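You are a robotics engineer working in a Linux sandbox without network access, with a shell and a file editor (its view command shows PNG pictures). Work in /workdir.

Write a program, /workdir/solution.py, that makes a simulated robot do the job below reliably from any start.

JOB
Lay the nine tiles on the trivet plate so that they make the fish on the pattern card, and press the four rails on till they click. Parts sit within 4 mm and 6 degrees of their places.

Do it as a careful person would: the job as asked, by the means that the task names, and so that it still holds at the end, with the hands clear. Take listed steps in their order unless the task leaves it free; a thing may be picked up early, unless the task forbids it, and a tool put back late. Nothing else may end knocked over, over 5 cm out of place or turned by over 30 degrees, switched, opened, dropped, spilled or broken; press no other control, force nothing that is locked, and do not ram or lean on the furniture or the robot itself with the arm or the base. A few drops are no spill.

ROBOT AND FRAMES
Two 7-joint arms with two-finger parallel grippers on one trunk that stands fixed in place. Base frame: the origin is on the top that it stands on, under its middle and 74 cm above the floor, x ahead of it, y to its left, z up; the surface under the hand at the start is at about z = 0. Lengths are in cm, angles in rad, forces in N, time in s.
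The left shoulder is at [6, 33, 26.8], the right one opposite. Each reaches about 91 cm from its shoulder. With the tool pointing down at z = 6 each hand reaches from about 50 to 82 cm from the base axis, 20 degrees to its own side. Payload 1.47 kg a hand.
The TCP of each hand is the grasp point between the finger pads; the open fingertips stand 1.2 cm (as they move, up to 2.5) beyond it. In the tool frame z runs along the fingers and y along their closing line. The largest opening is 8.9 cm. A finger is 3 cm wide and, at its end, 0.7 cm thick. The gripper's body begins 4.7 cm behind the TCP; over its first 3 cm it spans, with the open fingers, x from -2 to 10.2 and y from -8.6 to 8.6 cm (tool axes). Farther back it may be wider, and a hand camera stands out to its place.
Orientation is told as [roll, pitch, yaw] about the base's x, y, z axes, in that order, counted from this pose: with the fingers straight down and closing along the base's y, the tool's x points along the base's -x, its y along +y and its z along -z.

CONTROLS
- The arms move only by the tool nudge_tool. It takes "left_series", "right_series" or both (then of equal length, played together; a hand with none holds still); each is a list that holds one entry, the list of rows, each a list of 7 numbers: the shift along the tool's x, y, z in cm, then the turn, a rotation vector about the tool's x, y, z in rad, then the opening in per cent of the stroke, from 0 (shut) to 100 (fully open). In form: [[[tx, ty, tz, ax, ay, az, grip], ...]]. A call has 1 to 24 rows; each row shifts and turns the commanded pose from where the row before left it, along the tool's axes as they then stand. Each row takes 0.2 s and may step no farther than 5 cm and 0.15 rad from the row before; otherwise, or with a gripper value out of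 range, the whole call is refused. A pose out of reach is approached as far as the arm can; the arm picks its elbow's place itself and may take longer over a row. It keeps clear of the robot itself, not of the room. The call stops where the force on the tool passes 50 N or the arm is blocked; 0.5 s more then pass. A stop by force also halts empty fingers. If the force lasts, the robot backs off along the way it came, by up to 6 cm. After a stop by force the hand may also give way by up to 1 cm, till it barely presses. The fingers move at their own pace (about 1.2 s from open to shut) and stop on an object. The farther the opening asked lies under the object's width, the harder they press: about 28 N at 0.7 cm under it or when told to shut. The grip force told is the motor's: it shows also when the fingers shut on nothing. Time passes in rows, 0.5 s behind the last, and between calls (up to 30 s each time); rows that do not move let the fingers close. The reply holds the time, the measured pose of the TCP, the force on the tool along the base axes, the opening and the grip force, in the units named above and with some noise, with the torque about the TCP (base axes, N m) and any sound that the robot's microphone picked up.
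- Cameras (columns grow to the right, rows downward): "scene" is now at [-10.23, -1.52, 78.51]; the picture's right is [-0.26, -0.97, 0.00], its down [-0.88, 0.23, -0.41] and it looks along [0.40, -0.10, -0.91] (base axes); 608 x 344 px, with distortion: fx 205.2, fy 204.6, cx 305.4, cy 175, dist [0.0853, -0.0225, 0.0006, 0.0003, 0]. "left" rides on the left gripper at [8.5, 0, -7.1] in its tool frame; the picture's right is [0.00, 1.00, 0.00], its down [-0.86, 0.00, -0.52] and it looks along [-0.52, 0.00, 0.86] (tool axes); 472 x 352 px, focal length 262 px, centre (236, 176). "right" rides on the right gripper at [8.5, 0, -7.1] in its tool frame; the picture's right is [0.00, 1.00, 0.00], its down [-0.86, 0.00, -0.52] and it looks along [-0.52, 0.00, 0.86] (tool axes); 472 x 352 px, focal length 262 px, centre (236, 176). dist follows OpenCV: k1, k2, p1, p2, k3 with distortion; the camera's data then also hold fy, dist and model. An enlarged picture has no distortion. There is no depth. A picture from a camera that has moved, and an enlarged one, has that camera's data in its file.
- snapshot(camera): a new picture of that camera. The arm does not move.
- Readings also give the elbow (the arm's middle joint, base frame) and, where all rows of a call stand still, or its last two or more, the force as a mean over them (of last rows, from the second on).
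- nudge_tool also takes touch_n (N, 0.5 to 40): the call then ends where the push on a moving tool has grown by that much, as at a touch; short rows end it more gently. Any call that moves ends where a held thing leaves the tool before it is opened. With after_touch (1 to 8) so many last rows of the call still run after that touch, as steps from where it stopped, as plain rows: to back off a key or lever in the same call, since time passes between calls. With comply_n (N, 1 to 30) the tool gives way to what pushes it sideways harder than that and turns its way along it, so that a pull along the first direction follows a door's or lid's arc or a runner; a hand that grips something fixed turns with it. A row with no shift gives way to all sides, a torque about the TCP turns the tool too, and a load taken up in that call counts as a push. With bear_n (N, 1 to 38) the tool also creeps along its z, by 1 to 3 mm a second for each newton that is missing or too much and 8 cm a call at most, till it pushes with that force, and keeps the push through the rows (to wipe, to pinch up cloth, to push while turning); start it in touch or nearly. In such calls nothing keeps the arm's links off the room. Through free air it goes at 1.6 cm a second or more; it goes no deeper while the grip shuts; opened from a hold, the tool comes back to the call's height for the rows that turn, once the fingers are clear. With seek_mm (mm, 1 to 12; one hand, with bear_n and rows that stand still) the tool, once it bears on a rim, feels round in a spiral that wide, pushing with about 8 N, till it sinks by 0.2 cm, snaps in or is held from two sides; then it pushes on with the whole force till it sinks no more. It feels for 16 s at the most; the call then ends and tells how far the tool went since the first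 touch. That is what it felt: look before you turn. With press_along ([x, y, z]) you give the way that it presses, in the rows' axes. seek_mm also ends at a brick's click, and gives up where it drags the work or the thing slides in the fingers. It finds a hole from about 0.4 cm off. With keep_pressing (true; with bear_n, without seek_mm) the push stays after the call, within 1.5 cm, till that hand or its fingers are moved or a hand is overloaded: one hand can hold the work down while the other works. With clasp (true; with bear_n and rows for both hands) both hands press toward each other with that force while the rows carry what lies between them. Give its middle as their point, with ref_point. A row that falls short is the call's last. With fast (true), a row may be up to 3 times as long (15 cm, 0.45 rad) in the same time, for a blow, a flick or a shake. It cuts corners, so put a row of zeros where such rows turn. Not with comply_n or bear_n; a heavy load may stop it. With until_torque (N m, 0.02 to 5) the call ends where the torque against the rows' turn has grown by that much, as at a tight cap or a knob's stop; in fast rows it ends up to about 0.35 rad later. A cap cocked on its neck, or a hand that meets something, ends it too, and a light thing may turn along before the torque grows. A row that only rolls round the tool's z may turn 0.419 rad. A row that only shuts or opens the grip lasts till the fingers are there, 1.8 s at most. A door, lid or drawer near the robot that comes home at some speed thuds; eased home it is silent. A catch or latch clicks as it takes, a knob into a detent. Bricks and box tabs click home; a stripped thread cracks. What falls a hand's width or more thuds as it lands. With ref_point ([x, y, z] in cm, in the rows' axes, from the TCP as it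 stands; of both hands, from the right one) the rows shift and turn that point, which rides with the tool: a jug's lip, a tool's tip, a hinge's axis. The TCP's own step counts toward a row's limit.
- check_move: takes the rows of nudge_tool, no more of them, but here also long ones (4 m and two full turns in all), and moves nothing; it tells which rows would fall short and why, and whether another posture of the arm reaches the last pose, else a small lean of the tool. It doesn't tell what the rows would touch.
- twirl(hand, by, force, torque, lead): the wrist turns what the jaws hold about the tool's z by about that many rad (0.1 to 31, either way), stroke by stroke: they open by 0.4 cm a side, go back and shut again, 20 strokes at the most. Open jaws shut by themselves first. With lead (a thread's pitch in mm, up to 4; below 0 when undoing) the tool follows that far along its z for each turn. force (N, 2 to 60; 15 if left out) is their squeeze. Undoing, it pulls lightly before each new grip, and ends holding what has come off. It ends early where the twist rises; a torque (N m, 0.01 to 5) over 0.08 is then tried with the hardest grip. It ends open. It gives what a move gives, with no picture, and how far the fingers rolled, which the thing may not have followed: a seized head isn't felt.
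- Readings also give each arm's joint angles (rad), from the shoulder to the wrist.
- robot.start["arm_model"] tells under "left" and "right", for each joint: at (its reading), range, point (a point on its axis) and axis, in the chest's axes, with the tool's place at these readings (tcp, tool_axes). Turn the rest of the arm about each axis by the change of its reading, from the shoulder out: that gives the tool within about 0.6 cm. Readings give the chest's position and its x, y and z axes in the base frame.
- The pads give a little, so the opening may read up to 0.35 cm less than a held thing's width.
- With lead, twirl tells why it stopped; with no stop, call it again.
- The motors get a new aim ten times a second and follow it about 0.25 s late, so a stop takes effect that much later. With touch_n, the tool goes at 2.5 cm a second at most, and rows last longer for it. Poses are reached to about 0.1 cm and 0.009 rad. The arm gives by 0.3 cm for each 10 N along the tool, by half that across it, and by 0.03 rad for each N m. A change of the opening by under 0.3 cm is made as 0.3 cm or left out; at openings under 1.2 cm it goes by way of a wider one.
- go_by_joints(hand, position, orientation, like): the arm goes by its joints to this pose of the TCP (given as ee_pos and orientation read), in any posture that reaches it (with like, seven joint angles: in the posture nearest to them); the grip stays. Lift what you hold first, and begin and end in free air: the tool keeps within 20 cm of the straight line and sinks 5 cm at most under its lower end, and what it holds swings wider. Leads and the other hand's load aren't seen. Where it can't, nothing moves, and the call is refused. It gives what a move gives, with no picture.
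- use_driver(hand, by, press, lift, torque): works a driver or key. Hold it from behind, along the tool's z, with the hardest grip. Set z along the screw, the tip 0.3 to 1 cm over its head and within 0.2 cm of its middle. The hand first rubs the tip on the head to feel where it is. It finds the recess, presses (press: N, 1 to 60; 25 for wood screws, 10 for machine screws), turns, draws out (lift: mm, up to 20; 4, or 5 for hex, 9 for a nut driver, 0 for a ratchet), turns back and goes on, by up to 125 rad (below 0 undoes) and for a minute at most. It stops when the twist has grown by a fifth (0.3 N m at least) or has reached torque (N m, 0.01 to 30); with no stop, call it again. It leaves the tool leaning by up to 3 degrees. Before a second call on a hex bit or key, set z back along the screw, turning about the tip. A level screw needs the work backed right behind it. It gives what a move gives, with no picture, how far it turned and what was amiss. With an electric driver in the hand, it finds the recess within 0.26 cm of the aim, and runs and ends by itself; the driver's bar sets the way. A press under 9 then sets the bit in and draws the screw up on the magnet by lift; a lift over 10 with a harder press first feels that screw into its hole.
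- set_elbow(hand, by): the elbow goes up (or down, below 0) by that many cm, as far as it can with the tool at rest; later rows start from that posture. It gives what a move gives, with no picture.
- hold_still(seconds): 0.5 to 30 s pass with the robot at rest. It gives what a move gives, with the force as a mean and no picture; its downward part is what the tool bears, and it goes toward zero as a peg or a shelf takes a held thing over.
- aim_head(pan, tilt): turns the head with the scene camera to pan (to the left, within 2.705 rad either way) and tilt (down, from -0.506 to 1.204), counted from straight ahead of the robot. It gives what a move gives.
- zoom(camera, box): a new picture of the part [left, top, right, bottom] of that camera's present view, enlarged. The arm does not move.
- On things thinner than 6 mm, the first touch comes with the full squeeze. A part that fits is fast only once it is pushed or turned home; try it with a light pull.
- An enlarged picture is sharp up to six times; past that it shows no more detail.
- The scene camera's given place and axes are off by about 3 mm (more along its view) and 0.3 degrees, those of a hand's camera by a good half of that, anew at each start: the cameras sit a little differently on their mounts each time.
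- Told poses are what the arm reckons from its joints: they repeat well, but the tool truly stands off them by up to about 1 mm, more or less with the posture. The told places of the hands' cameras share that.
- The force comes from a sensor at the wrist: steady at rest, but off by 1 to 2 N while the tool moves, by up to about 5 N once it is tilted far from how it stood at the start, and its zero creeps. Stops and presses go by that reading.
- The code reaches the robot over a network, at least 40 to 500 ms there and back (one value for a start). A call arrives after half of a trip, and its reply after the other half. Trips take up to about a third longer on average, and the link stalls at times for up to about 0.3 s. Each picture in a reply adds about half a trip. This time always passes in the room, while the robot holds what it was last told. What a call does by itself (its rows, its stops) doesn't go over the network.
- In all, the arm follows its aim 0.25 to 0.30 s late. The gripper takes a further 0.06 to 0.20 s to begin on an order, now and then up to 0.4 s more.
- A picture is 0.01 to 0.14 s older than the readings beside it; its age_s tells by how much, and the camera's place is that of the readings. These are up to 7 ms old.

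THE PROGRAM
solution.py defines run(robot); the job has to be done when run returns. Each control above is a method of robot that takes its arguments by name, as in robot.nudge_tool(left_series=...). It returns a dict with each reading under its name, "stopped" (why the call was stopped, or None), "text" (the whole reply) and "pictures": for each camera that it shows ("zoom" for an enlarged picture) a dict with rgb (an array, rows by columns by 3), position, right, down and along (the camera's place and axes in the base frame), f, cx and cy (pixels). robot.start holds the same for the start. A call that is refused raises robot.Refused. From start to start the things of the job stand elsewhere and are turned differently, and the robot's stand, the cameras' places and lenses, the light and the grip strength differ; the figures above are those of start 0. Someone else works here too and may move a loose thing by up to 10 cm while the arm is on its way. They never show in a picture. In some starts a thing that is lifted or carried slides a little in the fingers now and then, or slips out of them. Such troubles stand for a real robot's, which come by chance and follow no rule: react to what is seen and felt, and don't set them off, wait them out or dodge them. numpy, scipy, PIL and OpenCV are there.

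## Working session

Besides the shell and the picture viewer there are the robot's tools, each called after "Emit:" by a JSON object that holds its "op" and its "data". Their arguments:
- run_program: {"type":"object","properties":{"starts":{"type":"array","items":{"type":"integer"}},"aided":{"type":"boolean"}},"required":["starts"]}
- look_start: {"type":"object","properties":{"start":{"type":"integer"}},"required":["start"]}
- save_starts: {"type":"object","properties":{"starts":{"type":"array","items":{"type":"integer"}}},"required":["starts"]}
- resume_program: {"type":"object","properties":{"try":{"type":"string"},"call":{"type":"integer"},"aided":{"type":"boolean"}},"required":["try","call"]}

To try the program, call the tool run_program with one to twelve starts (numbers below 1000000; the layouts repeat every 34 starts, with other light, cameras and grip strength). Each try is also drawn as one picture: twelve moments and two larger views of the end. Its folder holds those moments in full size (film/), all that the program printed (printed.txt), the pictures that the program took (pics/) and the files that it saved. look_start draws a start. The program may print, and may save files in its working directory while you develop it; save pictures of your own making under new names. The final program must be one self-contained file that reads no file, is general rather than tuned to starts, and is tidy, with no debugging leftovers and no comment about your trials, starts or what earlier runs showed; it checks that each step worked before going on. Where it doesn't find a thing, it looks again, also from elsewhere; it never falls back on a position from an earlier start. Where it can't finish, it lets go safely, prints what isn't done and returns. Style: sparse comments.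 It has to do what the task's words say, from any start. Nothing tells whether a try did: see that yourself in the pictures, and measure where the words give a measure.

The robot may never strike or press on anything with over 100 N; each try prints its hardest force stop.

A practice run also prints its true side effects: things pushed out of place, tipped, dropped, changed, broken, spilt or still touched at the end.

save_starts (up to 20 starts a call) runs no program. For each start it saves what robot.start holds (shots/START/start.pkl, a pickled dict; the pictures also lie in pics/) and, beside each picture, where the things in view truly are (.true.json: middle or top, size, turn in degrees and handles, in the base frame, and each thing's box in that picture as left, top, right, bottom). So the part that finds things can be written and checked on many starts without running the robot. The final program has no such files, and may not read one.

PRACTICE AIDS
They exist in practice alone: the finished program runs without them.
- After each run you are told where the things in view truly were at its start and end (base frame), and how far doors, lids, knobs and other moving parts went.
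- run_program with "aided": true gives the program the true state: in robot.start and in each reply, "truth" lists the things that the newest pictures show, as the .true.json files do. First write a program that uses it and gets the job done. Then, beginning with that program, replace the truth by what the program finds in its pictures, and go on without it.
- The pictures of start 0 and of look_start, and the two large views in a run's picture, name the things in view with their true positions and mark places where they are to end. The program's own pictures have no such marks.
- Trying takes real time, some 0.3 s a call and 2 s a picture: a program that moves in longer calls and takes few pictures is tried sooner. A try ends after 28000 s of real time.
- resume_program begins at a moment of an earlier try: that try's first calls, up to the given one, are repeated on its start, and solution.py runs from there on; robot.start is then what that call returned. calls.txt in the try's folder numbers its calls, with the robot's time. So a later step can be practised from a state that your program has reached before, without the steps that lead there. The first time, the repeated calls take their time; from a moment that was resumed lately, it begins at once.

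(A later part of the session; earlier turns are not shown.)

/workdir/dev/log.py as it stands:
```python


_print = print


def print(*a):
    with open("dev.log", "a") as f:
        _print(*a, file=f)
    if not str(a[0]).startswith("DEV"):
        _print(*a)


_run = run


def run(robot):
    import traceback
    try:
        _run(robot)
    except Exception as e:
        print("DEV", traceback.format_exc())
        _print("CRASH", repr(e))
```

```bash
cd /workdir && ls -la && wc -l src/*.py && cat dev/build.sh
```

```text
total 152
drwxr-xr-x   9 agent agent   4096 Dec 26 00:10 .
drwxr-xr-x  22 root  root    4096 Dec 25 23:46 ..
drwxr-xr-x   2 agent agent   4096 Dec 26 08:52 dev
drwxr-xr-x   2 agent agent   4096 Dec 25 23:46 pics
drwxr-xr-x 180 agent agent   4096 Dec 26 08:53 runs
drwxr-xr-x  38 agent agent   4096 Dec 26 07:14 shots
-rw-r--r--   1 agent agent 113869 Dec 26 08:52 solution.py
drwxr-xr-x   2 agent agent   4096 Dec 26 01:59 src
drwxr-xr-x   3 agent agent   4096 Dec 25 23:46 start0
drwxr-xr-x   3 agent agent   4096 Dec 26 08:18 tmp
   268 src/10_motion.py
   564 src/20_vision.py
   212 src/30_rig.py
   176 src/40_plan.py
   420 src/50_bench.py
   522 src/60_job.py
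  2162 total
#!/bin/bash
cd /workdir
if [ "$1" = final ]; then cat src/*.py | grep -v '# DEV$' > solution.py; else cat src/*.py dev/log.py "$@" > solution.py; fi
python -m pyflakes solution.py 2>/dev/null; python -c "import ast;ast.parse(open('/workdir/solution.py').read())"; wc -l solution.py
```

```bash
cd /workdir && cat src/00*.py src/10_motion.py src/40_plan.py
```

```text
"""Lays the nine tiles on the trivet plate after the pattern card and presses the four rails on."""
import contextlib
import heapq
import itertools
from collections import Counter, namedtuple

import cv2
import numpy as np
from scipy import ndimage
from scipy.optimize import least_squares
from scipy.spatial import ConvexHull
from scipy.spatial.transform import Rotation

HANDS = ("left", "right")
DOWN = np.diag([-1.0, 1.0, -1.0])
UP = np.array([0.0, 0.0, 1.0])
STROKE, FINGER_HALF = 8.89, 1.5
CAMERA_AT = np.array([8.5, 0.0, -7.1])
CAMERA_TILT = 0.543

# Balls over the links: which frame, along the link, along the joint's axis, radius.
LINK_BALLS = [(0, -7, 0, 5.2), (0, 0, 1.5, 5.8), (1, 0, 7.5, 5.6), (1, 6, 7.5, 5.4), (1, 13, 7, 5.2), (1, 14, 1, 5.2),
              (1, 19, 0, 5.2), (1, 25, 0, 5.4), (2, 0, -1.5, 5.6), (4, 0, -8.0, 5.2), (3, -31, -7.5, 5.2),
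              (3, -26, -4, 5.4), (3, -20, 0, 4.8), (3, -14, 0, 4.6), (5, -8, 3, 5.0), (5, 0, 5.5, 4.8),
              (5, 0, -1, 5.2), (6, 0, 0, 5.0)]
LINK_RADII = np.array([b[3] for b in LINK_BALLS])

CARD_LEAN = np.radians(30)
CARD_FOOT, CARD_HALF, CARD_TOP, CARD_BACK = -9.9, 21.0, 27.0, 10.0
CARD_PICTURE, CARD_SCALE = (-7.5, 14.0), 1.15
BORDER, FACE_SCALE = 7.06, 0.993
PATTERN_SCALE, PATTERN_HALF = 25, 195
SQUARE = np.array([(-1, -1), (1, -1), (1, 1), (-1, 1)], float)
TABLE_LOW, TABLE_HIGH = (-25, -85), (95, 85)

LEVEL, RAISED, ANYHOW = [0, 1, 5], [0, 1, 2, 5], [0, 1, 2, 3, 4, 5]

THICKNESS, TILE_SIDE, PITCH = 1.2, 5.0, 5.1
CELLS = np.array([(x, y) for y in (1, 0, -1) for x in (-1, 0, 1)], float)
PLATE_HALF, PLATE_TOP, PIN_LINE = 9.8, 0.9, 8.75
LAID_TOP = PLATE_TOP + THICKNESS
RAIL_WIDTH, HOLE_RADIUS = 2.1, 0.35
RAIL_HALF, RAIL_HOLES = (7.65, 9.8), (5.05, 6.05)
PINS = np.vstack([SQUARE * (PIN_LINE, RAIL_HOLES[0]), SQUARE * (RAIL_HOLES[1], PIN_LINE)])


def wrap(a):
    return (a + np.pi) % (2 * np.pi) - np.pi


def unit(a):
    return np.array([np.cos(a), np.sin(a)])


def turn2(a):
    return np.array([[np.cos(a), -np.sin(a)], [np.sin(a), np.cos(a)]])


def turn3(a):
    return Rotation.from_rotvec([0, 0, a]).as_matrix()


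def compose(a, b):
    """Planar pose b, given in the frame a, in the frame that a is given in."""
    return np.r_[a[:2] + turn2(a[2]) @ np.asarray(b[:2]), wrap(a[2] + b[2])]


def relative(a, b):
    return np.r_[turn2(-a[2]) @ (np.asarray(b[:2]) - a[:2]), wrap(b[2] - a[2])]


def tool_axes(yaw, pitch=0.0):
    """Tool axes for a yaw about the vertical and a pitch about the closing line."""
    yaw, pitch = np.broadcast_arrays(yaw, pitch)
    angles = np.stack([pitch.ravel(), yaw.ravel()], 1)
    return (Rotation.from_euler("yz", angles).as_matrix() @ DOWN).reshape(yaw.shape + (3, 3))


def tip_length(opening):
    """How far the fingertips stand beyond the TCP."""
    return float(np.interp(opening, [0, 0.8, 2.1, 3.6, 5.0, 6.2, 7.6, 8.9],
                           [2.44, 2.48, 2.51, 2.45, 2.27, 2.05, 1.69, 1.19]))


def box_distance(d):
    return np.linalg.norm(np.maximum(d, 0), axis=-1) + np.minimum(d.max(-1), 0)


def segment_distance(points, a, b):
    ab = b - a
    t = np.clip((points - a) @ ab / max(ab @ ab, 1e-9), 0, 1)
    return np.linalg.norm(points - a - t[..., None] * ab, axis=-1)


def gripper_balls(opening):
    """Balls (x, y, z, radius) in the tool frame that cover the gripper and its camera."""
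    knuckle = np.interp(opening, [0, 2.7, 5.5, 8.9], [5.2, 6.5, 7.6, 8.7])
    knuckle_z = np.interp(opening, [0, 2.7, 5.5, 8.9], [-4.0, -4.6, -5.4, -6.9])
    tip = tip_length(opening)
    balls = [(9.4, 0, -8.1, 2.3), (6.2, 0, -10.5, 1.0), (-4.2, 0, -9.0, 1.9), (-4.2, 0, -10.8, 1.9),
             (0, 0, -16.5, 4.1), (0, 0, -19.5, 4.3), (0, 0, -24.0, 4.8), (0, 0, -27.0, 4.8), (0, -4.2, -16.7, 1.5)]
    for s in (-1, 1):
        balls += [(0, s * (knuckle - 0.9), knuckle_z, 1.2), (0, s * (opening / 2 + 1.0), tip - 4.0, 1.7),
                  (0, s * (opening / 2 + 0.5), tip - 1.4, 1.5), (0, s * 2.0, -9.0, 3.3), (0, s * 1.3, -13.0, 3.8)]
        balls += [(x, s * y, -5.9, 1.4) for x in (-1.5, 1.5) for y in (1.3, 3.8)]
    return np.array(balls, float)


class Arm:
    """Kinematics of one arm, for many postures at once."""

    def __init__(self, start, hand):
        model = start["arm_model"][hand]
        chest, origin = np.array(start["chest axes"]).T, np.array(start["chest position"])
        self.zero = np.array(model["at"])
        self.low, self.high = np.array(model["range"]).T
        self.points = np.array(model["point"]) @ chest.T + origin
        axes = np.array(model["axis"]) @ chest.T
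        self.axes = axes / np.linalg.norm(axes, axis=1)[:, None]
        self.cross = np.array([np.cross(np.eye(3), a) for a in self.axes])
        self.tcp = chest @ model["tcp"] + origin
        self.tool = Rotation.from_matrix(chest @ np.array(model["tool_axes"]).T).as_matrix()
        self.base = self.points[0, :2]
        self.sense = np.sign(self.axes[0, 2])

    def forward(self, q):
        q = np.atleast_2d(q)
        d = (q - self.zero)[..., None, None]
        steps = np.eye(3) + np.sin(d) * self.cross + (1 - np.cos(d)) * (self.cross @ self.cross)
        R, t = np.tile(np.eye(3), (len(q), 1, 1)), np.zeros((len(q), 3))
        points, axes = np.empty((2, len(q), 7, 3))
        for i in range(7):
            points[:, i], axes[:, i] = R @ self.points[i] + t, R @ self.axes[i]
            R = R @ steps[:, i]
            t = points[:, i] - R @ self.points[i]
        return R @ self.tcp + t, R @ self.tool, points, axes

    def inverse(self, q, p, R, rounds):
        """Least joint motion from q toward the poses; also tells which were reached."""
        for k in range(rounds + 1):
            at, axes_now, points, axes = self.forward(q)
            turn = Rotation.from_matrix(R @ axes_now.transpose(0, 2, 1)).as_rotvec()
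            error = np.concatenate([(p - at) / 30, turn], 1)
            if k == rounds or np.abs(error).max() < 5e-4:
                return q, np.abs(error).max(1) < 4e-3
            J = np.concatenate([np.cross(axes, at[:, None] - points) / 30, axes], 2)
            JJ = J.transpose(0, 2, 1) @ J + 5e-4 * np.eye(6)
            dq = (J @ np.linalg.solve(JJ, error[..., None]))[..., 0]
            dq *= np.minimum(1, 0.5 / (np.abs(dq).max(1, keepdims=True) + 1e-9))
            q = np.clip(q + dq, self.low + 0.03, self.high - 0.03)

    def postures(self, p, R):
        """Distinct postures that reach a pose."""
        offset = p[:2] - self.base
        azimuth = self.sense * np.arctan2(offset[1], offset[0])
        lean = np.interp(np.linalg.norm(offset), [25, 45, 75], [-0.4, 0.2, 1.0])
        seeds = [(azimuth, lean, 0, 2.0, 0, 1.0, 0)]
        seeds += [(azimuth + s * u, side, -s * u, 2.0, 0, 1.0, 0) for s in (-1, 1)
                  for u, side in ((0.4, lean), (0.8, lean), (0.5, 0.6), (1.0, 0.5), (1.0, 1.0), (1.5, 0.4), (1.5, 0.9))]
        q = np.array(seeds, float)
        q[:, 0] = np.clip(wrap(q[:, 0]), -3, 3)
        twist = self.forward(q)[1].transpose(0, 2, 1) @ R
        roll = np.arctan2(twist[:, 1, 0] - twist[:, 0, 1], twist[:, 0, 0] + twist[:, 1, 1])
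        q[:, 6] = roll * np.sign(self.axes[6] @ self.tool[:, 2])
        other = q[np.abs(q[:, 6]) > 2.0] * [1, 1, 1, 1, 1, 1, -1]
        q, reached = self.inverse(np.vstack([q, other]), p, R, 25)
        found = []
        for one in q[reached]:
            if all(np.abs(one - f).max() > 0.2 for f in found):
                found.append(one)
        return np.array(found).reshape(-1, 7)

    def strain(self, q):
        """Grows toward the joints' ends, with a swung elbow and with a stretched arm."""
        margin = np.minimum(q - self.low, self.high - q)
        return (8 * np.maximum(0.3 - margin, 0).sum(-1) + 0.8 * np.abs(q[..., 4])
                + 0.15 * np.abs(q[..., 2]) + 7 * np.maximum(1.0 - q[..., 3], 0))

    def balls(self, q):
        """Centres of the balls that cover the links (radii in LINK_BALLS), and the tool's pose."""
        p, R, points, axes = self.forward(q)
        upper = self.sense * axes[:, 2]
        fore = self.sense * axes[:, 4]
        frames = ((points[:, 0], np.broadcast_to(UP, p.shape), axes[:, 1]), (points[:, 0], upper, axes[:, 1]),
                  (points[:, 3], upper, axes[:, 3]), (points[:, 4], fore, axes[:, 3]),
                  (points[:, 3], fore, axes[:, 3]), (points[:, 4], fore, axes[:, 5]),
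                  (p - 24.7 * R[:, :, 2], -R[:, :, 2], axes[:, 5]))
        centres = [frames[k][0] + along * frames[k][1] + self.sense * side * frames[k][2]
                   for k, along, side, _ in LINK_BALLS]
        return np.stack(centres, 1), p, R


class Room:
    """What the arms have to keep clear of: the card, the wall behind it, the camera post and each other."""

    def __init__(self, start):
        self.arms = {h: Arm(start, h) for h in HANDS}
        self.joints = {h: np.array(start[h + "_joint angles"]) for h in HANDS}
        self.card = self.rest = None

    def place_card(self, card):
        self.card = card
        self.rest = self.rest or {h: self.resting_posture(h) for h in HANDS}

    def card_distance(self, points):
        local = (points[..., :2] - self.card[:2]) @ turn2(self.card[2])
        front = (CARD_FOOT - local[..., 1]) * np.cos(CARD_LEAN) + points[..., 2] * np.sin(CARD_LEAN)
        face = np.maximum(front, points[..., 2] - CARD_TOP)
        card = box_distance(np.stack([face, np.abs(local[..., 0]) - CARD_HALF], -1))
        wall = CARD_BACK - 0.08 * np.abs(local[..., 0]) - local[..., 1]
        return np.minimum(card, wall)

    @staticmethod
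    def post_distance(points):
        foot = box_distance(np.stack([np.linalg.norm(points[..., :2], axis=-1) - 5.0, points[..., 2] - 4.2], -1))
        bracket = box_distance(np.abs(points - [-3.1, 0, 8.9]) - [10.8, 2.7, 1.2])
        neck = segment_distance(points, np.array([0, 0, 5.0]), np.array([0, 0, 6.0])) - 3.5
        pole = segment_distance(points, np.array([0, 0, 10.0]), np.array([-16.0, 0, 72])) - 2.2
        head = np.linalg.norm(points - [-14, 0, 78], axis=-1) - 10
        return np.minimum.reduce([foot, bracket, neck, pole, head])

    def fixed_distance(self, points):
        columns = [segment_distance(points, np.r_[arm.base, 0], np.r_[arm.base, 20]) - 6.2 for arm in self.arms.values()]
        return np.minimum.reduce([self.card_distance(points), self.post_distance(points), *columns])

    def body_balls(self, hand, q, opening):
        links, p, R = self.arms[hand].balls(q)
        balls = gripper_balls(opening)
        tool = p[:, None] + balls[:, :3] @ R.transpose(0, 2, 1)
        return np.concatenate([links, tool], 1), np.r_[LINK_RADII, balls[:, 3]]

    def clearance(self, hand, q, opening, others):
        """Free space round the arm in each posture: to the room, and to the robot itself with the other arm so posed."""
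        points, radii = self.body_balls(hand, q, opening)
        links, upper = len(LINK_RADII), 8
        room = (points[:, :links + 1, 2] - radii[:links + 1] - 1).min(1)
        slack = np.where(np.arange(len(radii)) < links, 1.5, 0)
        room = np.minimum(room, (self.card_distance(points) - radii - slack).min(1))
        body = self.post_distance(points)
        for h, arm in self.arms.items():
            column = segment_distance(points, np.r_[arm.base, 0], np.r_[arm.base, 20]) - 4.8
            if h == hand:
                column[:, :upper] = np.inf
                gaps = np.linalg.norm(points[:, links - 4:, None] - points[:, None, :upper], axis=-1)
                column[:, links - 4:] = np.minimum(column[:, links - 4:], (gaps - LINK_RADII[:upper]).min(-1))
            else:
                centres, sizes = self.body_balls(h, others[h], STROKE)
                squares = (points ** 2).sum(-1)[..., None] + (centres[0] ** 2).sum(-1) - 2 * points @ centres[0].T
                column = np.minimum(column, (np.sqrt(np.maximum(squares, 0)) - sizes).min(-1))
            body = np.minimum(body, column)
        return room, (body - radii).min(1)

    def resting_posture(self, hand):
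        """Hand held high and out of the way: swung round to the back, or leaning back where the wall stands close."""
        arm = self.arms[hand]
        side = np.sign(arm.base[1])
        swung = [(first, -0.2, arm.sense * side * azimuth - first, 0.7, 0, np.pi - 0.9, 1.5)
                 for first in np.linspace(-2.8, 2.8, 29) for azimuth in np.arange(1.0, 2.7, 0.2)]
        leaning = [(-arm.sense * side * azimuth, -0.8, 0, 1.6, 0, np.pi - 0.8, 1.5) for azimuth in np.arange(0, 1.5, 0.15)]
        q = np.array([posture for posture in swung if abs(posture[2]) < 2.8] + leaning)
        working = np.array([-arm.sense * side * 0.9, 0, 0, 1.6, 0, np.pi - 1.6, 0])
        way = np.linspace(working, q, 8)[2:]
        points, radii = self.body_balls(hand, way.reshape(-1, 7), STROKE)
        wall = (self.card_distance(points) - radii).min(1).reshape(len(way), -1)
        bulge = (points[-len(q):, 3, :2] - arm.base) @ unit(-side * 0.9)
        cost = (np.maximum(10 - wall[-1], 0) + 5 * np.maximum(4 - wall.min(0), 0) + np.abs(q[:, 0] + q[:, 2])
                + np.where(q[:, 1] < -0.5, 6, np.maximum(bulge, -5) + 0.5 * np.abs(q[:, [0, 2]]).sum(1)))
        return q[cost.argmin()]


CARRY_GAP, HOVER = 3.1, 6.0
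SHALLOW, DEEP = 0.7, 0.9

Grip = namedtuple("Grip", "offset axes")
Take = namedtuple("Take", "hand grip posture margin cost")
Plan = namedtuple("Plan", "cost margin hand grip hover goal spin bend")


class Part:
    """A tile (told by its cell) or a rail (0 short, 1 long), with the middle and the axes of its top face."""

    def __init__(self, centre, axes, tile=None, rail=None, on_edge=False):
        self.centre, self.axes, self.tile, self.rail, self.on_edge = centre, axes, tile, rail, on_edge
        self.turns = np.arange(4) * np.pi / 2 if rail is None else np.array([0, np.pi])
        self.seat, self.clicked = None, False

    @property
    def name(self):
        return f"tile {self.tile + 1}" if self.rail is None else ("a short rail", "a long rail")[self.rail]

    @property
    def pose(self):
        return flat_pose(self.centre, self.axes)

    @property
    def thickness(self):
        return RAIL_WIDTH if self.on_edge else THICKNESS

    @property
    def width(self):
        return TILE_SIDE if self.rail is None else THICKNESS if self.on_edge else RAIL_WIDTH

    @property
    def half(self):
        return np.array([TILE_SIDE / 2 if self.rail is None else RAIL_HALF[self.rail], self.width / 2])

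    def lay(self, pose, top):
        self.centre, self.axes = np.r_[pose[:2], top], turn3(pose[2])

    def lies_on(self, level):
        slack = 0.3 if self.rail is None else 0.45
        return abs(self.centre[2] - self.thickness - level) < slack and self.axes[2, 2] > np.cos(0.065)

    def distance(self, points):
        """Distance to the part and to all that is under it."""
        local = (points - self.centre) @ self.axes
        return box_distance(np.concatenate([np.abs(local[..., :2]) - self.half, local[..., 2:]], -1))

    def tool(self, grip):
        return self.centre + self.axes @ grip.offset, self.axes @ grip.axes

    def rim(self):
        """Points round the part, in its own frame."""
        t = np.linspace(0, 1, 12, endpoint=False)[:, None, None]
        return at_height(((SQUARE + t * (np.roll(SQUARE, 1, 0) - SQUARE)) * self.half).reshape(-1, 2), 0)

    def grip(self, depth, turn, pitch=0.0, shift=0.0):
        R = tool_axes(turn, pitch)
        return Grip([shift, 0, 1.5 * abs(np.sin(pitch)) - depth] - tip_length(self.width) * R[:, 2], R)

    def any_grips(self):
        """Tool poses in the part's frame, also leaning and off the middle."""
        shifts = (0,) if self.rail is None else (0, -3.5, 3.5, -5.5, 5.5)
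        return [self.grip(DEEP, *way) for way in itertools.product(self.turns, (0, -0.25, 0.25, -0.5, 0.5), shifts)]


def tool_for(grip, pose, top):
    """The tool's pose that holds a part level at a planar pose; takes one pose or many."""
    turn = Rotation.from_rotvec(pose[..., 2:] * UP).as_matrix()
    return at_height(pose[..., :2], top) + turn @ grip.offset, turn @ grip.axes


def fingertips(p, R, opening, tip):
    """Points on the ends of the two fingers."""
    across = np.linspace(-FINGER_HALF, FINGER_HALF, 7)
    return p + [(x, s * (opening / 2 + y), tip) for x in across for s in (-1, 1) for y in (0, 0.6)] @ R.T


def carry_way(start, goal, spin, bend):
    t = np.linspace(0, 1, 20)[:, None]
    line = goal[:2] - start[:2]
    across = turn2(np.pi / 2) @ line / (np.linalg.norm(line) + 1e-6)
    turn = spin + wrap(goal[2] - start[2] - spin)
    return np.c_[start[:2] + t * line + bend * np.sin(np.pi * t) * across, start[2] + turn * np.clip(1.5 * t - 0.3, 0, 1)]


class Planner:
    """Chooses hand, grip and way for carrying a part low over the table, by playing the arm's motion through."""

    def __init__(self, room):
        self.room = room
        self.missed = []

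    def margins(self, hand, q, opening):
        room, body = self.room.clearance(hand, q, opening, self.room.rest)
        return np.minimum(room, body - 0.5)

    def doubt(self, hand, p, R):
        """Cost of a grip that is like one that failed before."""
        return sum(3 * (abs(R[:, 1] @ axes[:, 1]) > 0.9) + 3 * (hand == used and R[:, 0] @ axes[:, 0] > 0.9)
                   for used, at, axes in self.missed if np.linalg.norm(p - at) < 1.5)

    def takes(self, part, grips, distance):
        """Ways to take the part where it lies; `distance` tells what is near it."""
        found = []
        for hand, grip in itertools.product(HANDS, grips):
            p, R = part.tool(grip)
            tips = fingertips(p, R, part.width + 1.1, tip_length(part.width))
            arm = self.room.arms[hand]
            q = arm.postures(p, R) if tips[:, 2].min() > 0.1 and R[2, 2] < -0.7 else []
            if not len(q):
                continue
            room = distance(tips).min()
            margin = np.minimum(self.margins(hand, q, part.width + 1.1), 1.4 + 7 * room)
            extra = (6 * max(0.5 - room, 0) + 3 * np.arccos(-grip.axes[2, 2]) + 0.3 * np.abs(grip.offset[0])
                     + 4 * (tips - part.centre).dot(part.axes[:, 2]).min() + 4 * DEEP + self.doubt(hand, p, R))
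            cost = arm.strain(q) + 2 * np.maximum(3 - margin, 0)
            found += [Take(hand, grip, q[i], margin[i], extra) for i in np.argsort(cost)[:4] if margin[i] > -0.3]
        return found

    def plans(self, part, takes, goals, top, bends=(0,)):
        """Plans for bringing the part to any of the goals, best first."""
        found = []
        for hand, arm in self.room.arms.items():
            options = [(take, goal, spin, bend) for take in takes if take.hand == hand for goal in goals for bend in bends
                       for spin in wrap(goal[2] - part.pose[2]) + np.array([0, -2, 2]) * np.pi if abs(spin) < 4.8]
            if not options:
                continue
            ways = np.array([carry_way(part.pose, *option[1:]) for option in options])
            ways = np.concatenate([ways, ways[:, -1:]], 1)
            tops = np.r_[np.full(ways.shape[1] - 1, CARRY_GAP + part.thickness), top]
            p, R = map(np.array, zip(*(tool_for(option[0].grip, way, tops) for option, way in zip(options, ways))))
            q = np.array([option[0].posture for option in options])
            at, axes = arm.forward(q)[:2]
            hover, good = arm.inverse(q, at + HOVER * UP, axes, 8)
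            track = [hover]
            for k in range(ways.shape[1]):
                q, reached = arm.inverse(q, p[:, k], R[:, k], 4)
                good &= reached & (np.minimum(q - arm.low, arm.high - q).min(1) > 0.1)
                track.append(q)
            track = np.stack(track, 1)
            for i in np.flatnonzero(good):
                (_, grip, _, margin, extra), goal, spin, bend = options[i]
                load = np.array([placed(pose, part.rim()) for pose in ways[i, 1:]]) + (CARRY_GAP + 0.6) * UP
                margin = min(margin, self.margins(hand, track[i], part.width + 1.1).min(),
                             self.room.fixed_distance(load).min() + 1.0)
                cost = (extra + arm.strain(track[i]).max() + 2 * max(3.5 - margin, 0)
                        + 0.1 * np.abs(np.diff(track[i], axis=0)).sum() + 0.03 * abs(bend))
                found.append(Plan(cost, margin, hand, grip, hover[i], goal, spin, bend))
        return sorted(found, key=lambda plan: plan.cost)

    def routes(self, part, takes, goals, top):
        """As plans, on curved ways too where the straight ones are tight."""
        found = self.plans(part, takes, goals, top)
        if not found or found[0].margin < min(2.5, max(take.margin for take in takes) - 0.3):
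            found += self.plans(part, takes, goals, top, (-16, -8, 8, 16))
        return sorted((plan for plan in found if plan.margin > -0.3), key=lambda plan: plan.cost)

    def drag(self, part, way):
        """A plan for drawing a part along with the shut fingers set on its top, or None."""
        found = []
        for hand, yaw, pitch in itertools.product(HANDS, np.arange(8) * np.pi / 4, (0, -0.3, 0.3, -0.55, 0.55)):
            arm, R = self.room.arms[hand], tool_axes(yaw, pitch)
            offset = -R @ (-1.5 * np.sign(R[2, 0]) * (pitch != 0), 0, tip_length(0))
            q = arm.postures(part.centre + offset, R)
            if not len(q):
                continue
            hover, above = arm.inverse(q, part.centre + offset + HOVER * UP, R, 8)
            end, along = arm.inverse(q, part.centre + offset + np.r_[way, 0], R, 8)
            margin = np.min([self.margins(hand, posture, 0) for posture in (hover, q, end)], axis=0)
            cost = arm.strain(q) + 2 * np.maximum(3 - margin, 0) + 3 * abs(pitch) + self.doubt(hand, part.centre + offset, R)
            found += [Plan(cost[i], margin[i], hand, Grip(part.axes.T @ offset, part.axes.T @ R), hover[i], way, 0, 0)
                      for i in np.flatnonzero(above & along & (margin > 0))]
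        return min(found, key=lambda plan: plan.cost, default=None)cat: 'src/00*.py': No such file or directory
```

```bash
cd /workdir && cat src/50_bench.py
```

```text
LAY_PITCH, STRAY_LIMIT = 5.04, 0.25
ON_PINS, DROPPED = 0.88, 0.4
TILE_ORDER = (4, 1, 3, 5, 7, 0, 2, 6, 8)
SEATS = [(0, np.array([-PIN_LINE, 0, np.pi / 2])), (0, np.array([PIN_LINE, 0, np.pi / 2])),
         (1, np.array([0, -PIN_LINE, 0])), (1, np.array([0, PIN_LINE, 0]))]
LOOKOUTS = [(8, 12), (8, -12), (20, -52), (0, -60), (45, -30), (35, 0), (45, 30), (20, 52), (0, 60), (55, 55), (70, 30),
            (70, -30), (55, -55)]
RAIL_TOPS = (THICKNESS, 1.9, 2.6, 3.3, 4.0)


def box_corners(centre, axes, low, high):
    return centre + np.array(list(itertools.product(*zip(low, high)))) @ axes.T


def cell_of(part):
    return np.r_[LAY_PITCH * CELLS[part.tile], 0]


class Bench:
    """Knows where the things lie, and looks for them."""

    def __init__(self, rig):
        self.rig, self.room = rig, rig.room
        self.parts, self.plate, self.plate_known = [], None, False
        self.finder, self.planner = None, Planner(rig.room)
        self.working = set(HANDS)
        self.calibrated = set()
        self.table = [np.zeros(2)] + [arm.base for arm in self.room.arms.values()]
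        self.leads = []
        self.charted = True
        self.match = 0  # DEV

    def lift_hands(self):
        rows = {}
        for hand in HANDS:
            p, R = self.rig.pose(hand)
            rows[hand + "_series"] = [[[*map(float, R.T @ UP * max(46 - p[2], 0) / 10), 0, 0, 0, 100]] * 10]
        self.rig.call("nudge_tool", **rows)

    def read_card(self):
        rig = self.rig
        if self.room.card is None:
            self.lift_hands()
        for pan in (0, 0.5, -0.5):
            rig.aim(pan, 0.85)
            sighting = find_card(rig.zoom(box_corners(np.zeros(3), turn3(pan), (40, -40, 0), (80, 40, 25))))
            if sighting is None:
                continue
            self.room.place_card(sighting[0])
            self.use(None)
            middle = card_point(sighting[0], 0, 0) - rig.head["position"]
            rig.aim(np.arctan2(middle[1], middle[0]), np.arctan2(-middle[2], np.linalg.norm(middle[:2])))
            view = rig.zoom(card_point(sighting[0], *(12 * SQUARE).T))
            sighting = find_card(view)
            pattern = sighting and read_pattern(view, sighting[1])
            if pattern is not None:
                self.room.place_card(sighting[0])
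                self.finder = TileFinder(pattern)
                self.table += list(placed(sighting[0], np.array([(s * CARD_HALF, CARD_FOOT, 0) for s in (-1, 1)]))[:, :2])
                return
        raise Setback("the pattern card was not made out")

    def rise(self, hand):
        p, R = self.rig.pose(hand)
        if p[2] < 8:
            self.rig.glide(hand, [(np.r_[p[:2], 9], R)])

    def use(self, hand):
        """Sends every arm but this one to rest."""
        for other in sorted(self.working - {hand}, key=lambda h: -self.rig.pose(h)[0][2]):
            self.rise(other)
            self.rig.travel(other, self.room.rest[other])
            self.working.discard(other)
            print("DEV REST", other, self.room.joints[other].round(2)) if np.abs(self.room.joints[other] - self.room.rest[other]).max() > 0.3 else 0  # DEV
        if hand:
            self.working.add(hand)
            self.rise(hand)

    def reach(self, poses, margin, opening, hands=HANDS, drop=0.0):
        """Brings a hand to one of the poses, the one at work if that is about as easy. Gives that hand, or None."""
        options = []
        for hand in hands:
            cost, q = self.rig.best_posture(hand, poses, margin, opening, drop)
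            options.append((cost + 2.5 * (hand not in self.working) + (hand not in self.calibrated), hand, q))
        cost, hand, q = min(options, default=(np.inf, None, None))
        if cost < np.inf:
            self.use(hand)
            self.rig.set_opening(hand, opening)
            self.rig.travel(hand, q)
            return hand

    def tile(self, index):
        return next((part for part in self.parts if part.tile == index), None)

    def rail_on(self, seat):
        return next((part for part in self.laid() if np.allclose(part.seat[:2], seat[:2])), None)

    def laid(self):
        return [part for part in self.parts if part.seat is not None]

    def loose(self):
        return [part for part in self.parts if part.seat is None]

    def missing(self):
        return len(self.parts) < 13 or not self.plate_known

    def over_plate(self, part):
        return np.abs(placed(relative(self.plate, part.pose), part.rim())[:, :2]).max(1).min() < PLATE_HALF

    def alone(self, part):
        return self.distance(placed(part.pose, part.rim()) + 0.5 * UP, part).min() > 0.3

    def seats(self, part):
        """Where a loose part is to go, in the plate's frame."""
        if part.rail is None:
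            return [cell_of(part)]
        seat = next(seat for kind, seat in SEATS if kind == part.rail and self.rail_on(seat) is None)
        return [seat, seat + [0, 0, np.pi]]

    def forget(self, part, lead):
        self.parts.remove(part)
        self.leads.append(np.array(lead[:2]))

    def plate_distance(self, points):
        local = (points - at_height(self.plate[:2], 0)) @ turn3(self.plate[2])
        plate = box_distance(np.abs(local) - [PLATE_HALF, PLATE_HALF, PLATE_TOP])
        tab = box_distance(np.abs(local - [0, PLATE_HALF, 0]) - [2.1, 3.6, PLATE_TOP])
        pins = box_distance(np.abs(local[:, None] - at_height(PINS, 0)) - [0.3, 0.3, LAID_TOP]).min(1)
        return np.minimum.reduce([plate, tab, pins])

    def distance(self, points, but=None):
        """Distance to the plate, its pins and the parts."""
        return np.minimum.reduce([self.plate_distance(points)] + [part.distance(points) for part in self.parts if part is not but])

    def off_table(self, places):
        """How far places lie outside the stretch of table that things were seen standing on."""
        hull = ConvexHull(np.vstack([self.table, placed(self.plate, at_height(PLATE_HALF * SQUARE, 0))[:, :2]])).equations
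        return (places[..., :2] @ hull[:, :2].T + hull[:, 2]).max(-1)

    def move_plate(self, pose):
        for part in self.laid():
            part.lay(compose(pose, relative(self.plate, part.pose)), part.centre[2])
        self.plate = pose

    def lose_plate(self):
        self.plate_known = False
        self.leads.append(self.plate[:2])
        raise Setback("the plate is not where it was seen")

    def enter(self, part):
        if self.room.card_distance(part.centre) > 0:
            print("DEV found", part.name, part.centre.round(1), np.degrees(part.axes[2, :2]).round(0), "ON EDGE" * part.on_edge) if self.calibrated else 0  # DEV
            self.parts.append(part)
            self.table.append(part.centre[:2])
            if self.plate_known and self.adopt(part):
                self.charted = False

    def adopt(self, part):
        """Counts a part as laid if it lies at its place or near enough to be slid there."""
        pose = relative(self.plate, part.pose)
        if part.rail is None:
            off = pose - cell_of(part)
            if np.abs(off[:2]).max() < 1.2 and abs(off[2]) < 0.3 and part.lies_on(PLATE_TOP):
                part.seat = cell_of(part)
        elif not part.on_edge and part.centre[2] < LAID_TOP + DROPPED and part.axes[2, 2] > np.cos(0.075):
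            for kind, seat in SEATS:
                if (kind == part.rail and np.linalg.norm(pose[:2] - seat[:2]) < 0.6 and abs(np.sin(pose[2] - seat[2])) < 0.05
                        and self.rail_on(seat) is None):
                    part.seat = seat
        if part.seat is not None:
            part.lay(part.pose, LAID_TOP)
        return part.seat is not None

    def strange_rails(self, view, kind, tops, but=None):
        """Rails of a kind in a view that are not among the known ones."""
        known = [part for part in self.parts if part.rail is not None and part is not but]

        def strange(centre, axes):
            pixel = view.project(centre)
            return not any(abs(axes[:, 0] @ part.axes[:, 0]) > 0.98 and (np.abs(
                (view.on_level(pixel, part.centre[2]) - part.centre) @ part.axes[:, :2]) < (2.5, 1.3)).all() for part in known)

        for top in tops:
            found = [Part(centre, axes, rail=seen) for seen, centre, axes in find_rails(view, top) if strange(centre, axes)]
            known += found
            if any(part.rail == kind for part in found):
                return [part for part in found if part.rail == kind]
        standing = find_rails_on_edge(view, kind) if view.tool and view.position[2] < 35 else []
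        return [Part(centre, axes, rail=kind, on_edge=True) for centre, axes in standing if strange(centre, axes)]

    def find_tile(self, view, index, place, reach):
        """A tile near a place, as (centre, axes), or None; lying flat on the table or the plate wins a near tie."""
        known = self.tile(index)
        hints = [(known.centre + rise * UP, known.axes) for rise in (0, 0.8)] if known else []
        found = self.finder.search(view, index, place, reach, hints)
        if found is None:
            return None
        centre, axes, match = found
        fits = [(centre, axes, match - 0.015 if centre[2] > THICKNESS else 0)]
        for top in (THICKNESS, LAID_TOP):
            flat = Part(view.on_level(view.project(centre), top), turn3(flat_pose(centre, axes)[2]), tile=index)
            if top == THICKNESS:
                possible = not self.plate_known or self.plate_distance(placed(flat.pose, flat.rim())).min() > -0.45
            else:
                possible = self.plate_known and self.plate_distance(flat.centre[None] * [1, 1, 0])[0] < 1
            if possible:
                fits.append(self.finder.fit(view, index, flat.centre, flat.axes, LEVEL))
        return max(fits, key=lambda fit: fit[2])[:2]

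    def locate_plate(self, view):
        """Finds the plate by a tile that lies on it, or else by its outline."""
        sighting = None
        for part in [part for part in self.laid() if part.rail is None][:3]:
            found = None if sighting else self.finder.search(view, part.tile, part.centre[:2], 12)
            if found:
                spot, axes = view.on_level(view.project(found[0]), LAID_TOP), turn3(flat_pose(*found[:2])[2])
                fit = self.fit(view, part, spot, axes, LEVEL)
                sighting = fit and (compose(flat_pose(*fit), relative(part.pose, self.plate)), True)
        sighting = sighting or find_plate(view)
        if sighting and self.room.card_distance(np.r_[sighting[0][:2], 0]) > 0:
            self.move_plate(sighting[0])
            self.plate_known, self.charted = sighting[1], not self.laid()

    def note(self, view, lead=None):
        """Enters the missing things that a view shows; near a lead it looks harder."""
        if not self.plate_known:
            self.locate_plate(view)
        if any(self.tile(index) is None for index in range(9)):
            for index, centre, axes, _ in self.finder.all(view):
                if self.tile(index) is None:
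                    part = Part(centre, axes, tile=index)
                    if self.plate_known and not self.alone(part):
                        part.centre, part.axes = self.find_tile(view, index, centre[:2], 3) or (centre, axes)
                    self.enter(part)
        for index in range(9) if lead is not None else ():
            found = self.tile(index) is None and self.find_tile(view, index, lead, 12)
            if found:
                self.enter(Part(*found, tile=index))
        for kind in (0, 1):
            wanted = 2 - sum(part.rail == kind for part in self.parts)
            for part in self.strange_rails(view, kind, RAIL_TOPS if view.tool else RAIL_TOPS[:1])[:wanted] if wanted else []:
                self.enter(part)

    def peer(self, place, height):
        """A hand camera's view down on a place, or None."""
        options = []
        for hand, lean in itertools.product(HANDS, (0, 10)):
            base = self.room.arms[hand].base
            azimuth = np.arctan2(*(place - base)[::-1])
            eye = base + unit(azimuth) * np.clip(np.linalg.norm(place - base) + lean, 26, 66)
            turned = tool_axes(azimuth + np.arange(4) * np.pi / 2, CAMERA_TILT)
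            cost = np.linalg.norm(eye - place) + 0.05 * np.linalg.norm(place - base) - 4 * (hand in self.working)
            options.append((cost, hand, [(np.r_[eye, height] - R @ CAMERA_AT, R) for R in turned]))
        for _, hand, poses in sorted(options, key=lambda option: option[0]):
            with contextlib.suppress(Setback):
                if self.reach(poses, 3.0, STROKE, [hand]):
                    return self.rig.look(hand)

    def peer_round(self, places, height, close=False):
        for place in places:
            place = np.array(place[:2], float)
            view = self.missing() and self.peer(place, height)
            if view:
                self.note(view, place if close else None)

    def survey(self):
        """Looks where things went missing, then from the head, then all round, till everything is known."""
        self.peer_round(self.leads[-3:], 30, True)
        if self.missing():
            self.use(None)
            self.rig.aim(0, 1.15)
        for x, y in itertools.product((42, 8, 70), (0, -40, 40)):
            if self.missing():
                self.note(self.rig.zoom(box_corners(np.array([x, y, 0]), np.eye(3), (-27, -27, 0), (27, 27, 0))))
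        print("DEV head survey", len(self.parts), self.plate_known, "lacks", [i + 1 for i in range(9) if not self.tile(i)], [p.rail for p in self.parts if p.rail is not None])  # DEV
        if self.plate is not None and not self.plate_known:
            self.peer_round([self.plate], 36)
        self.peer_round([lead + 7 * unit(a) for lead in self.leads[-2:] for a in (0, 2.1, 4.2)], 25, True)
        self.peer_round(LOOKOUTS, 42)
        if not self.missing():
            self.leads = []

    def view_plate(self, quarters, hands):
        """A hand with its view of the whole plate, turned by any of so many quarter turns; or None."""
        yaws = self.plate[2] + np.array(quarters) * np.pi / 2
        for height in (17, 23):
            hand = self.reach([(np.r_[self.plate[:2] - 3 * unit(a), height], tool_axes(a)) for a in yaws], 2.5, STROKE, hands)
            if hand:
                return self.rig.look(hand)

    def calibrate(self, hand):
        """Finds how the hand's camera sits, from views of the plate with the hand turned all ways."""
        views, poses = [], []
        for quarter in range(4):
            view = self.view_plate([quarter], [hand])
            pose = view and fit_plate(view, self.plate, 1.3)[0]
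            if view and shows_plate(view, pose):
                views.append(view)
                poses.append(pose)
                self.move_plate(pose)
        if views:
            self.rig.mount[hand], pose = fit_mount(views, poses)
            self.move_plate(pose)
        elif not self.laid():
            self.lose_plate()
        self.calibrated.add(hand)
        print("DEV mount", hand, len(views), self.rig.mount[hand].round(4), self.plate.round(3))  # DEV

    def fit(self, view, part, centre, axes, free, least=0.82):
        """Fits a part; gives its centre and axes, or None."""
        if part.rail is None:
            fits = [self.finder.fit(view, part.tile, centre, axes, free, (blur, 0.0)) for blur in (0.2, 0.1)]
            centre, axes, match = max(fits, key=lambda fit: fit[2])
        else:
            fitter = fit_rail_on_edge if part.on_edge else fit_rail
            centre, axes, match = fitter(view, part.rail, centre, axes, [k for k in free if k != 3])
        self.match = round(match, 2)  # DEV
        return (centre, axes) if match > (least if part.rail is None else 0.45) else None

    def measure_rail(self, view, part, centre, axes):
        """Fits a rail from a guess, level where it lies flat on the table or the plate. Tells whether it is there."""
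        fit = self.fit(view, part, centre, axes, ANYHOW)
        if not fit:
            return False
        part.centre, part.axes = fit
        for level in (0, PLATE_TOP):
            if part.lies_on(level) or self.alone(part) and part.centre[2] < part.thickness + 1:
                top = level + part.thickness
                part.lay(flat_pose(view.on_level(view.project(part.centre), top), part.axes), top)
                part.centre, part.axes = self.fit(view, part, part.centre, part.axes, LEVEL) or (part.centre, part.axes)
                break
        return True

    def refind(self, view, part):
        """Measures a part anew; forgets it if it isn't there."""
        if part.rail is None:
            found = (self.find_tile(view, part.tile, part.centre[:2], 1.5) or self.find_tile(view, part.tile, part.centre[:2], 11)
                     or self.fit(view, part, part.centre, part.axes, LEVEL, 0.75))
            if found:
                part.centre, part.axes = found
                return True
        else:
            others = self.strange_rails(view, part.rail, RAIL_TOPS, part)
            unmoved = Part(part.centre, part.axes, rail=part.rail, on_edge=part.on_edge)
            for other in sorted(others, key=lambda o: np.linalg.norm(o.centre - part.centre)) + [unmoved]:
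                part.on_edge = other.on_edge
                end_for_end = turn3(np.pi * (other.axes[:, 0] @ part.axes[:, 0] < 0))
                if self.measure_rail(view, part, other.centre, other.axes @ end_for_end):
                    return True
        self.forget(part, part.centre)
        return False

    def sight_plate(self, view, whole):
        """Measures the plate by its edges and by the parts that lie on it; the edges lead if the view holds it whole."""
        fits = [(part, self.fit(view, part, part.centre, part.axes, LEVEL)) for part in self.laid()]
        fits = [(part, *fit) for part, fit in fits if fit]
        marks, pixels = np.zeros((0, 3)), np.zeros((0, 2))
        for part, centre, axes in fits:
            spots = at_height(1.8 * SQUARE if part.rail is None else [(s * RAIL_HOLES[part.rail], 0) for s in (-1, 1)], 0)
            spots = spots[view.sees(centre + spots @ axes.T)]
            marks = np.vstack([marks, placed(relative(self.plate, part.pose), spots) + LAID_TOP * UP])
            pixels = np.vstack([pixels, view.project(centre + spots @ axes.T)])
        pose, support = fit_plate(view, self.plate)
        if support.min() < (25 if whole else 10) or not whole and len(fits) > 1:
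            if not fits and count_pins(view, self.plate) < 2:
                self.lose_plate()
            shifts = [centre[:2] - part.centre[:2] for part, centre, _ in fits] or [np.zeros(2)]
            pose = self.plate + np.r_[np.median(shifts, axis=0), 0]
        z = view.position[2]  # DEV
        pose = register(view, pose, marks, pixels, *((1.0, 0.5) if whole else (0.25, 0.1)))
        print("DEV plate", (relative(self.plate, pose) * [10, 10, 57.3]).round(1), support, len(marks), round(view.position[2] - z, 2))  # DEV
        self.move_plate(pose)

    def chart(self):
        """Measures where the laid parts lie on the plate; those that are off their places count as loose again."""
        view = self.view_plate(range(4), self.calibrated) or self.view_plate(range(4), HANDS)
        if view is None:
            raise Setback("there is no room to look at the plate")
        self.sight_plate(view, True)
        for part in self.laid():
            if part.rail is None:
                measure = all(other.distance(part.centre - UP) > 3.5 for other in self.loose() if self.over_plate(other))
            else:
                part.centre, part.axes = self.fit(view, part, part.centre, part.axes, LEVEL) or (part.centre, part.axes)
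                measure = shows_bare(view, self.plate, part.seat)
                print("DEV BARE", part.name, part.seat) if measure else 0  # DEV
            if measure:
                part.seat, part.clicked = None, False
                if self.refind(view, part):
                    self.adopt(part)
        self.charted = True
        print("DEV strays", *[f"{p.tile}:{(10 * self.stray(p) @ turn2(self.plate[2])).round(1)}" for p in self.laid() if p.rail is None]) if len(self.laid()) == 13 else 0  # DEV
        print("DEV chart", *[f"{p.tile}:{(wrap((relative(self.plate, p.pose) - p.seat) * [1, 1, 2]) * [10, 10, 28.6]).round(1)}" for p in self.laid()])  # DEV

    def stray(self, tile):
        """How far a laid tile lies from the middle of its ninth of the frame, along the base's axes."""
        rails = [part.centre[:2] for part in self.laid() if part.rail is not None]
        middle = np.mean(rails, axis=0) if len(rails) == 4 else self.plate[:2]
        return tile.centre[:2] - middle - turn2(self.plate[2]) @ (PITCH * CELLS[tile.tile])

    def excess(self, tile, outward):
        """How far a laid tile stands out of its cell on one side."""
        corners = placed(relative(self.plate, tile.pose), at_height(TILE_SIDE / 2 * SQUARE, 0))[:, :2]
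        return ((corners - tile.seat[:2]) @ outward).max() - TILE_SIDE / 2

    def beside(self, seat):
        """The laid tiles that border on the seat of a tile or rail, as (excess, tile, direction), the worst first."""
        found = []
        for tile in (part for part in self.laid() if part.rail is None):
            if np.abs(seat[:2]).max() == PIN_LINE:
                outward = seat[:2] / PIN_LINE
                borders = tile.seat[:2] @ outward > 0
            else:
                outward = np.round((seat[:2] - tile.seat[:2]) / LAY_PITCH)
                borders = np.abs(outward).sum() == 1
            if borders:
                found.append((self.excess(tile, outward), tile, outward))
        return sorted(found, key=lambda entry: -entry[0])
```

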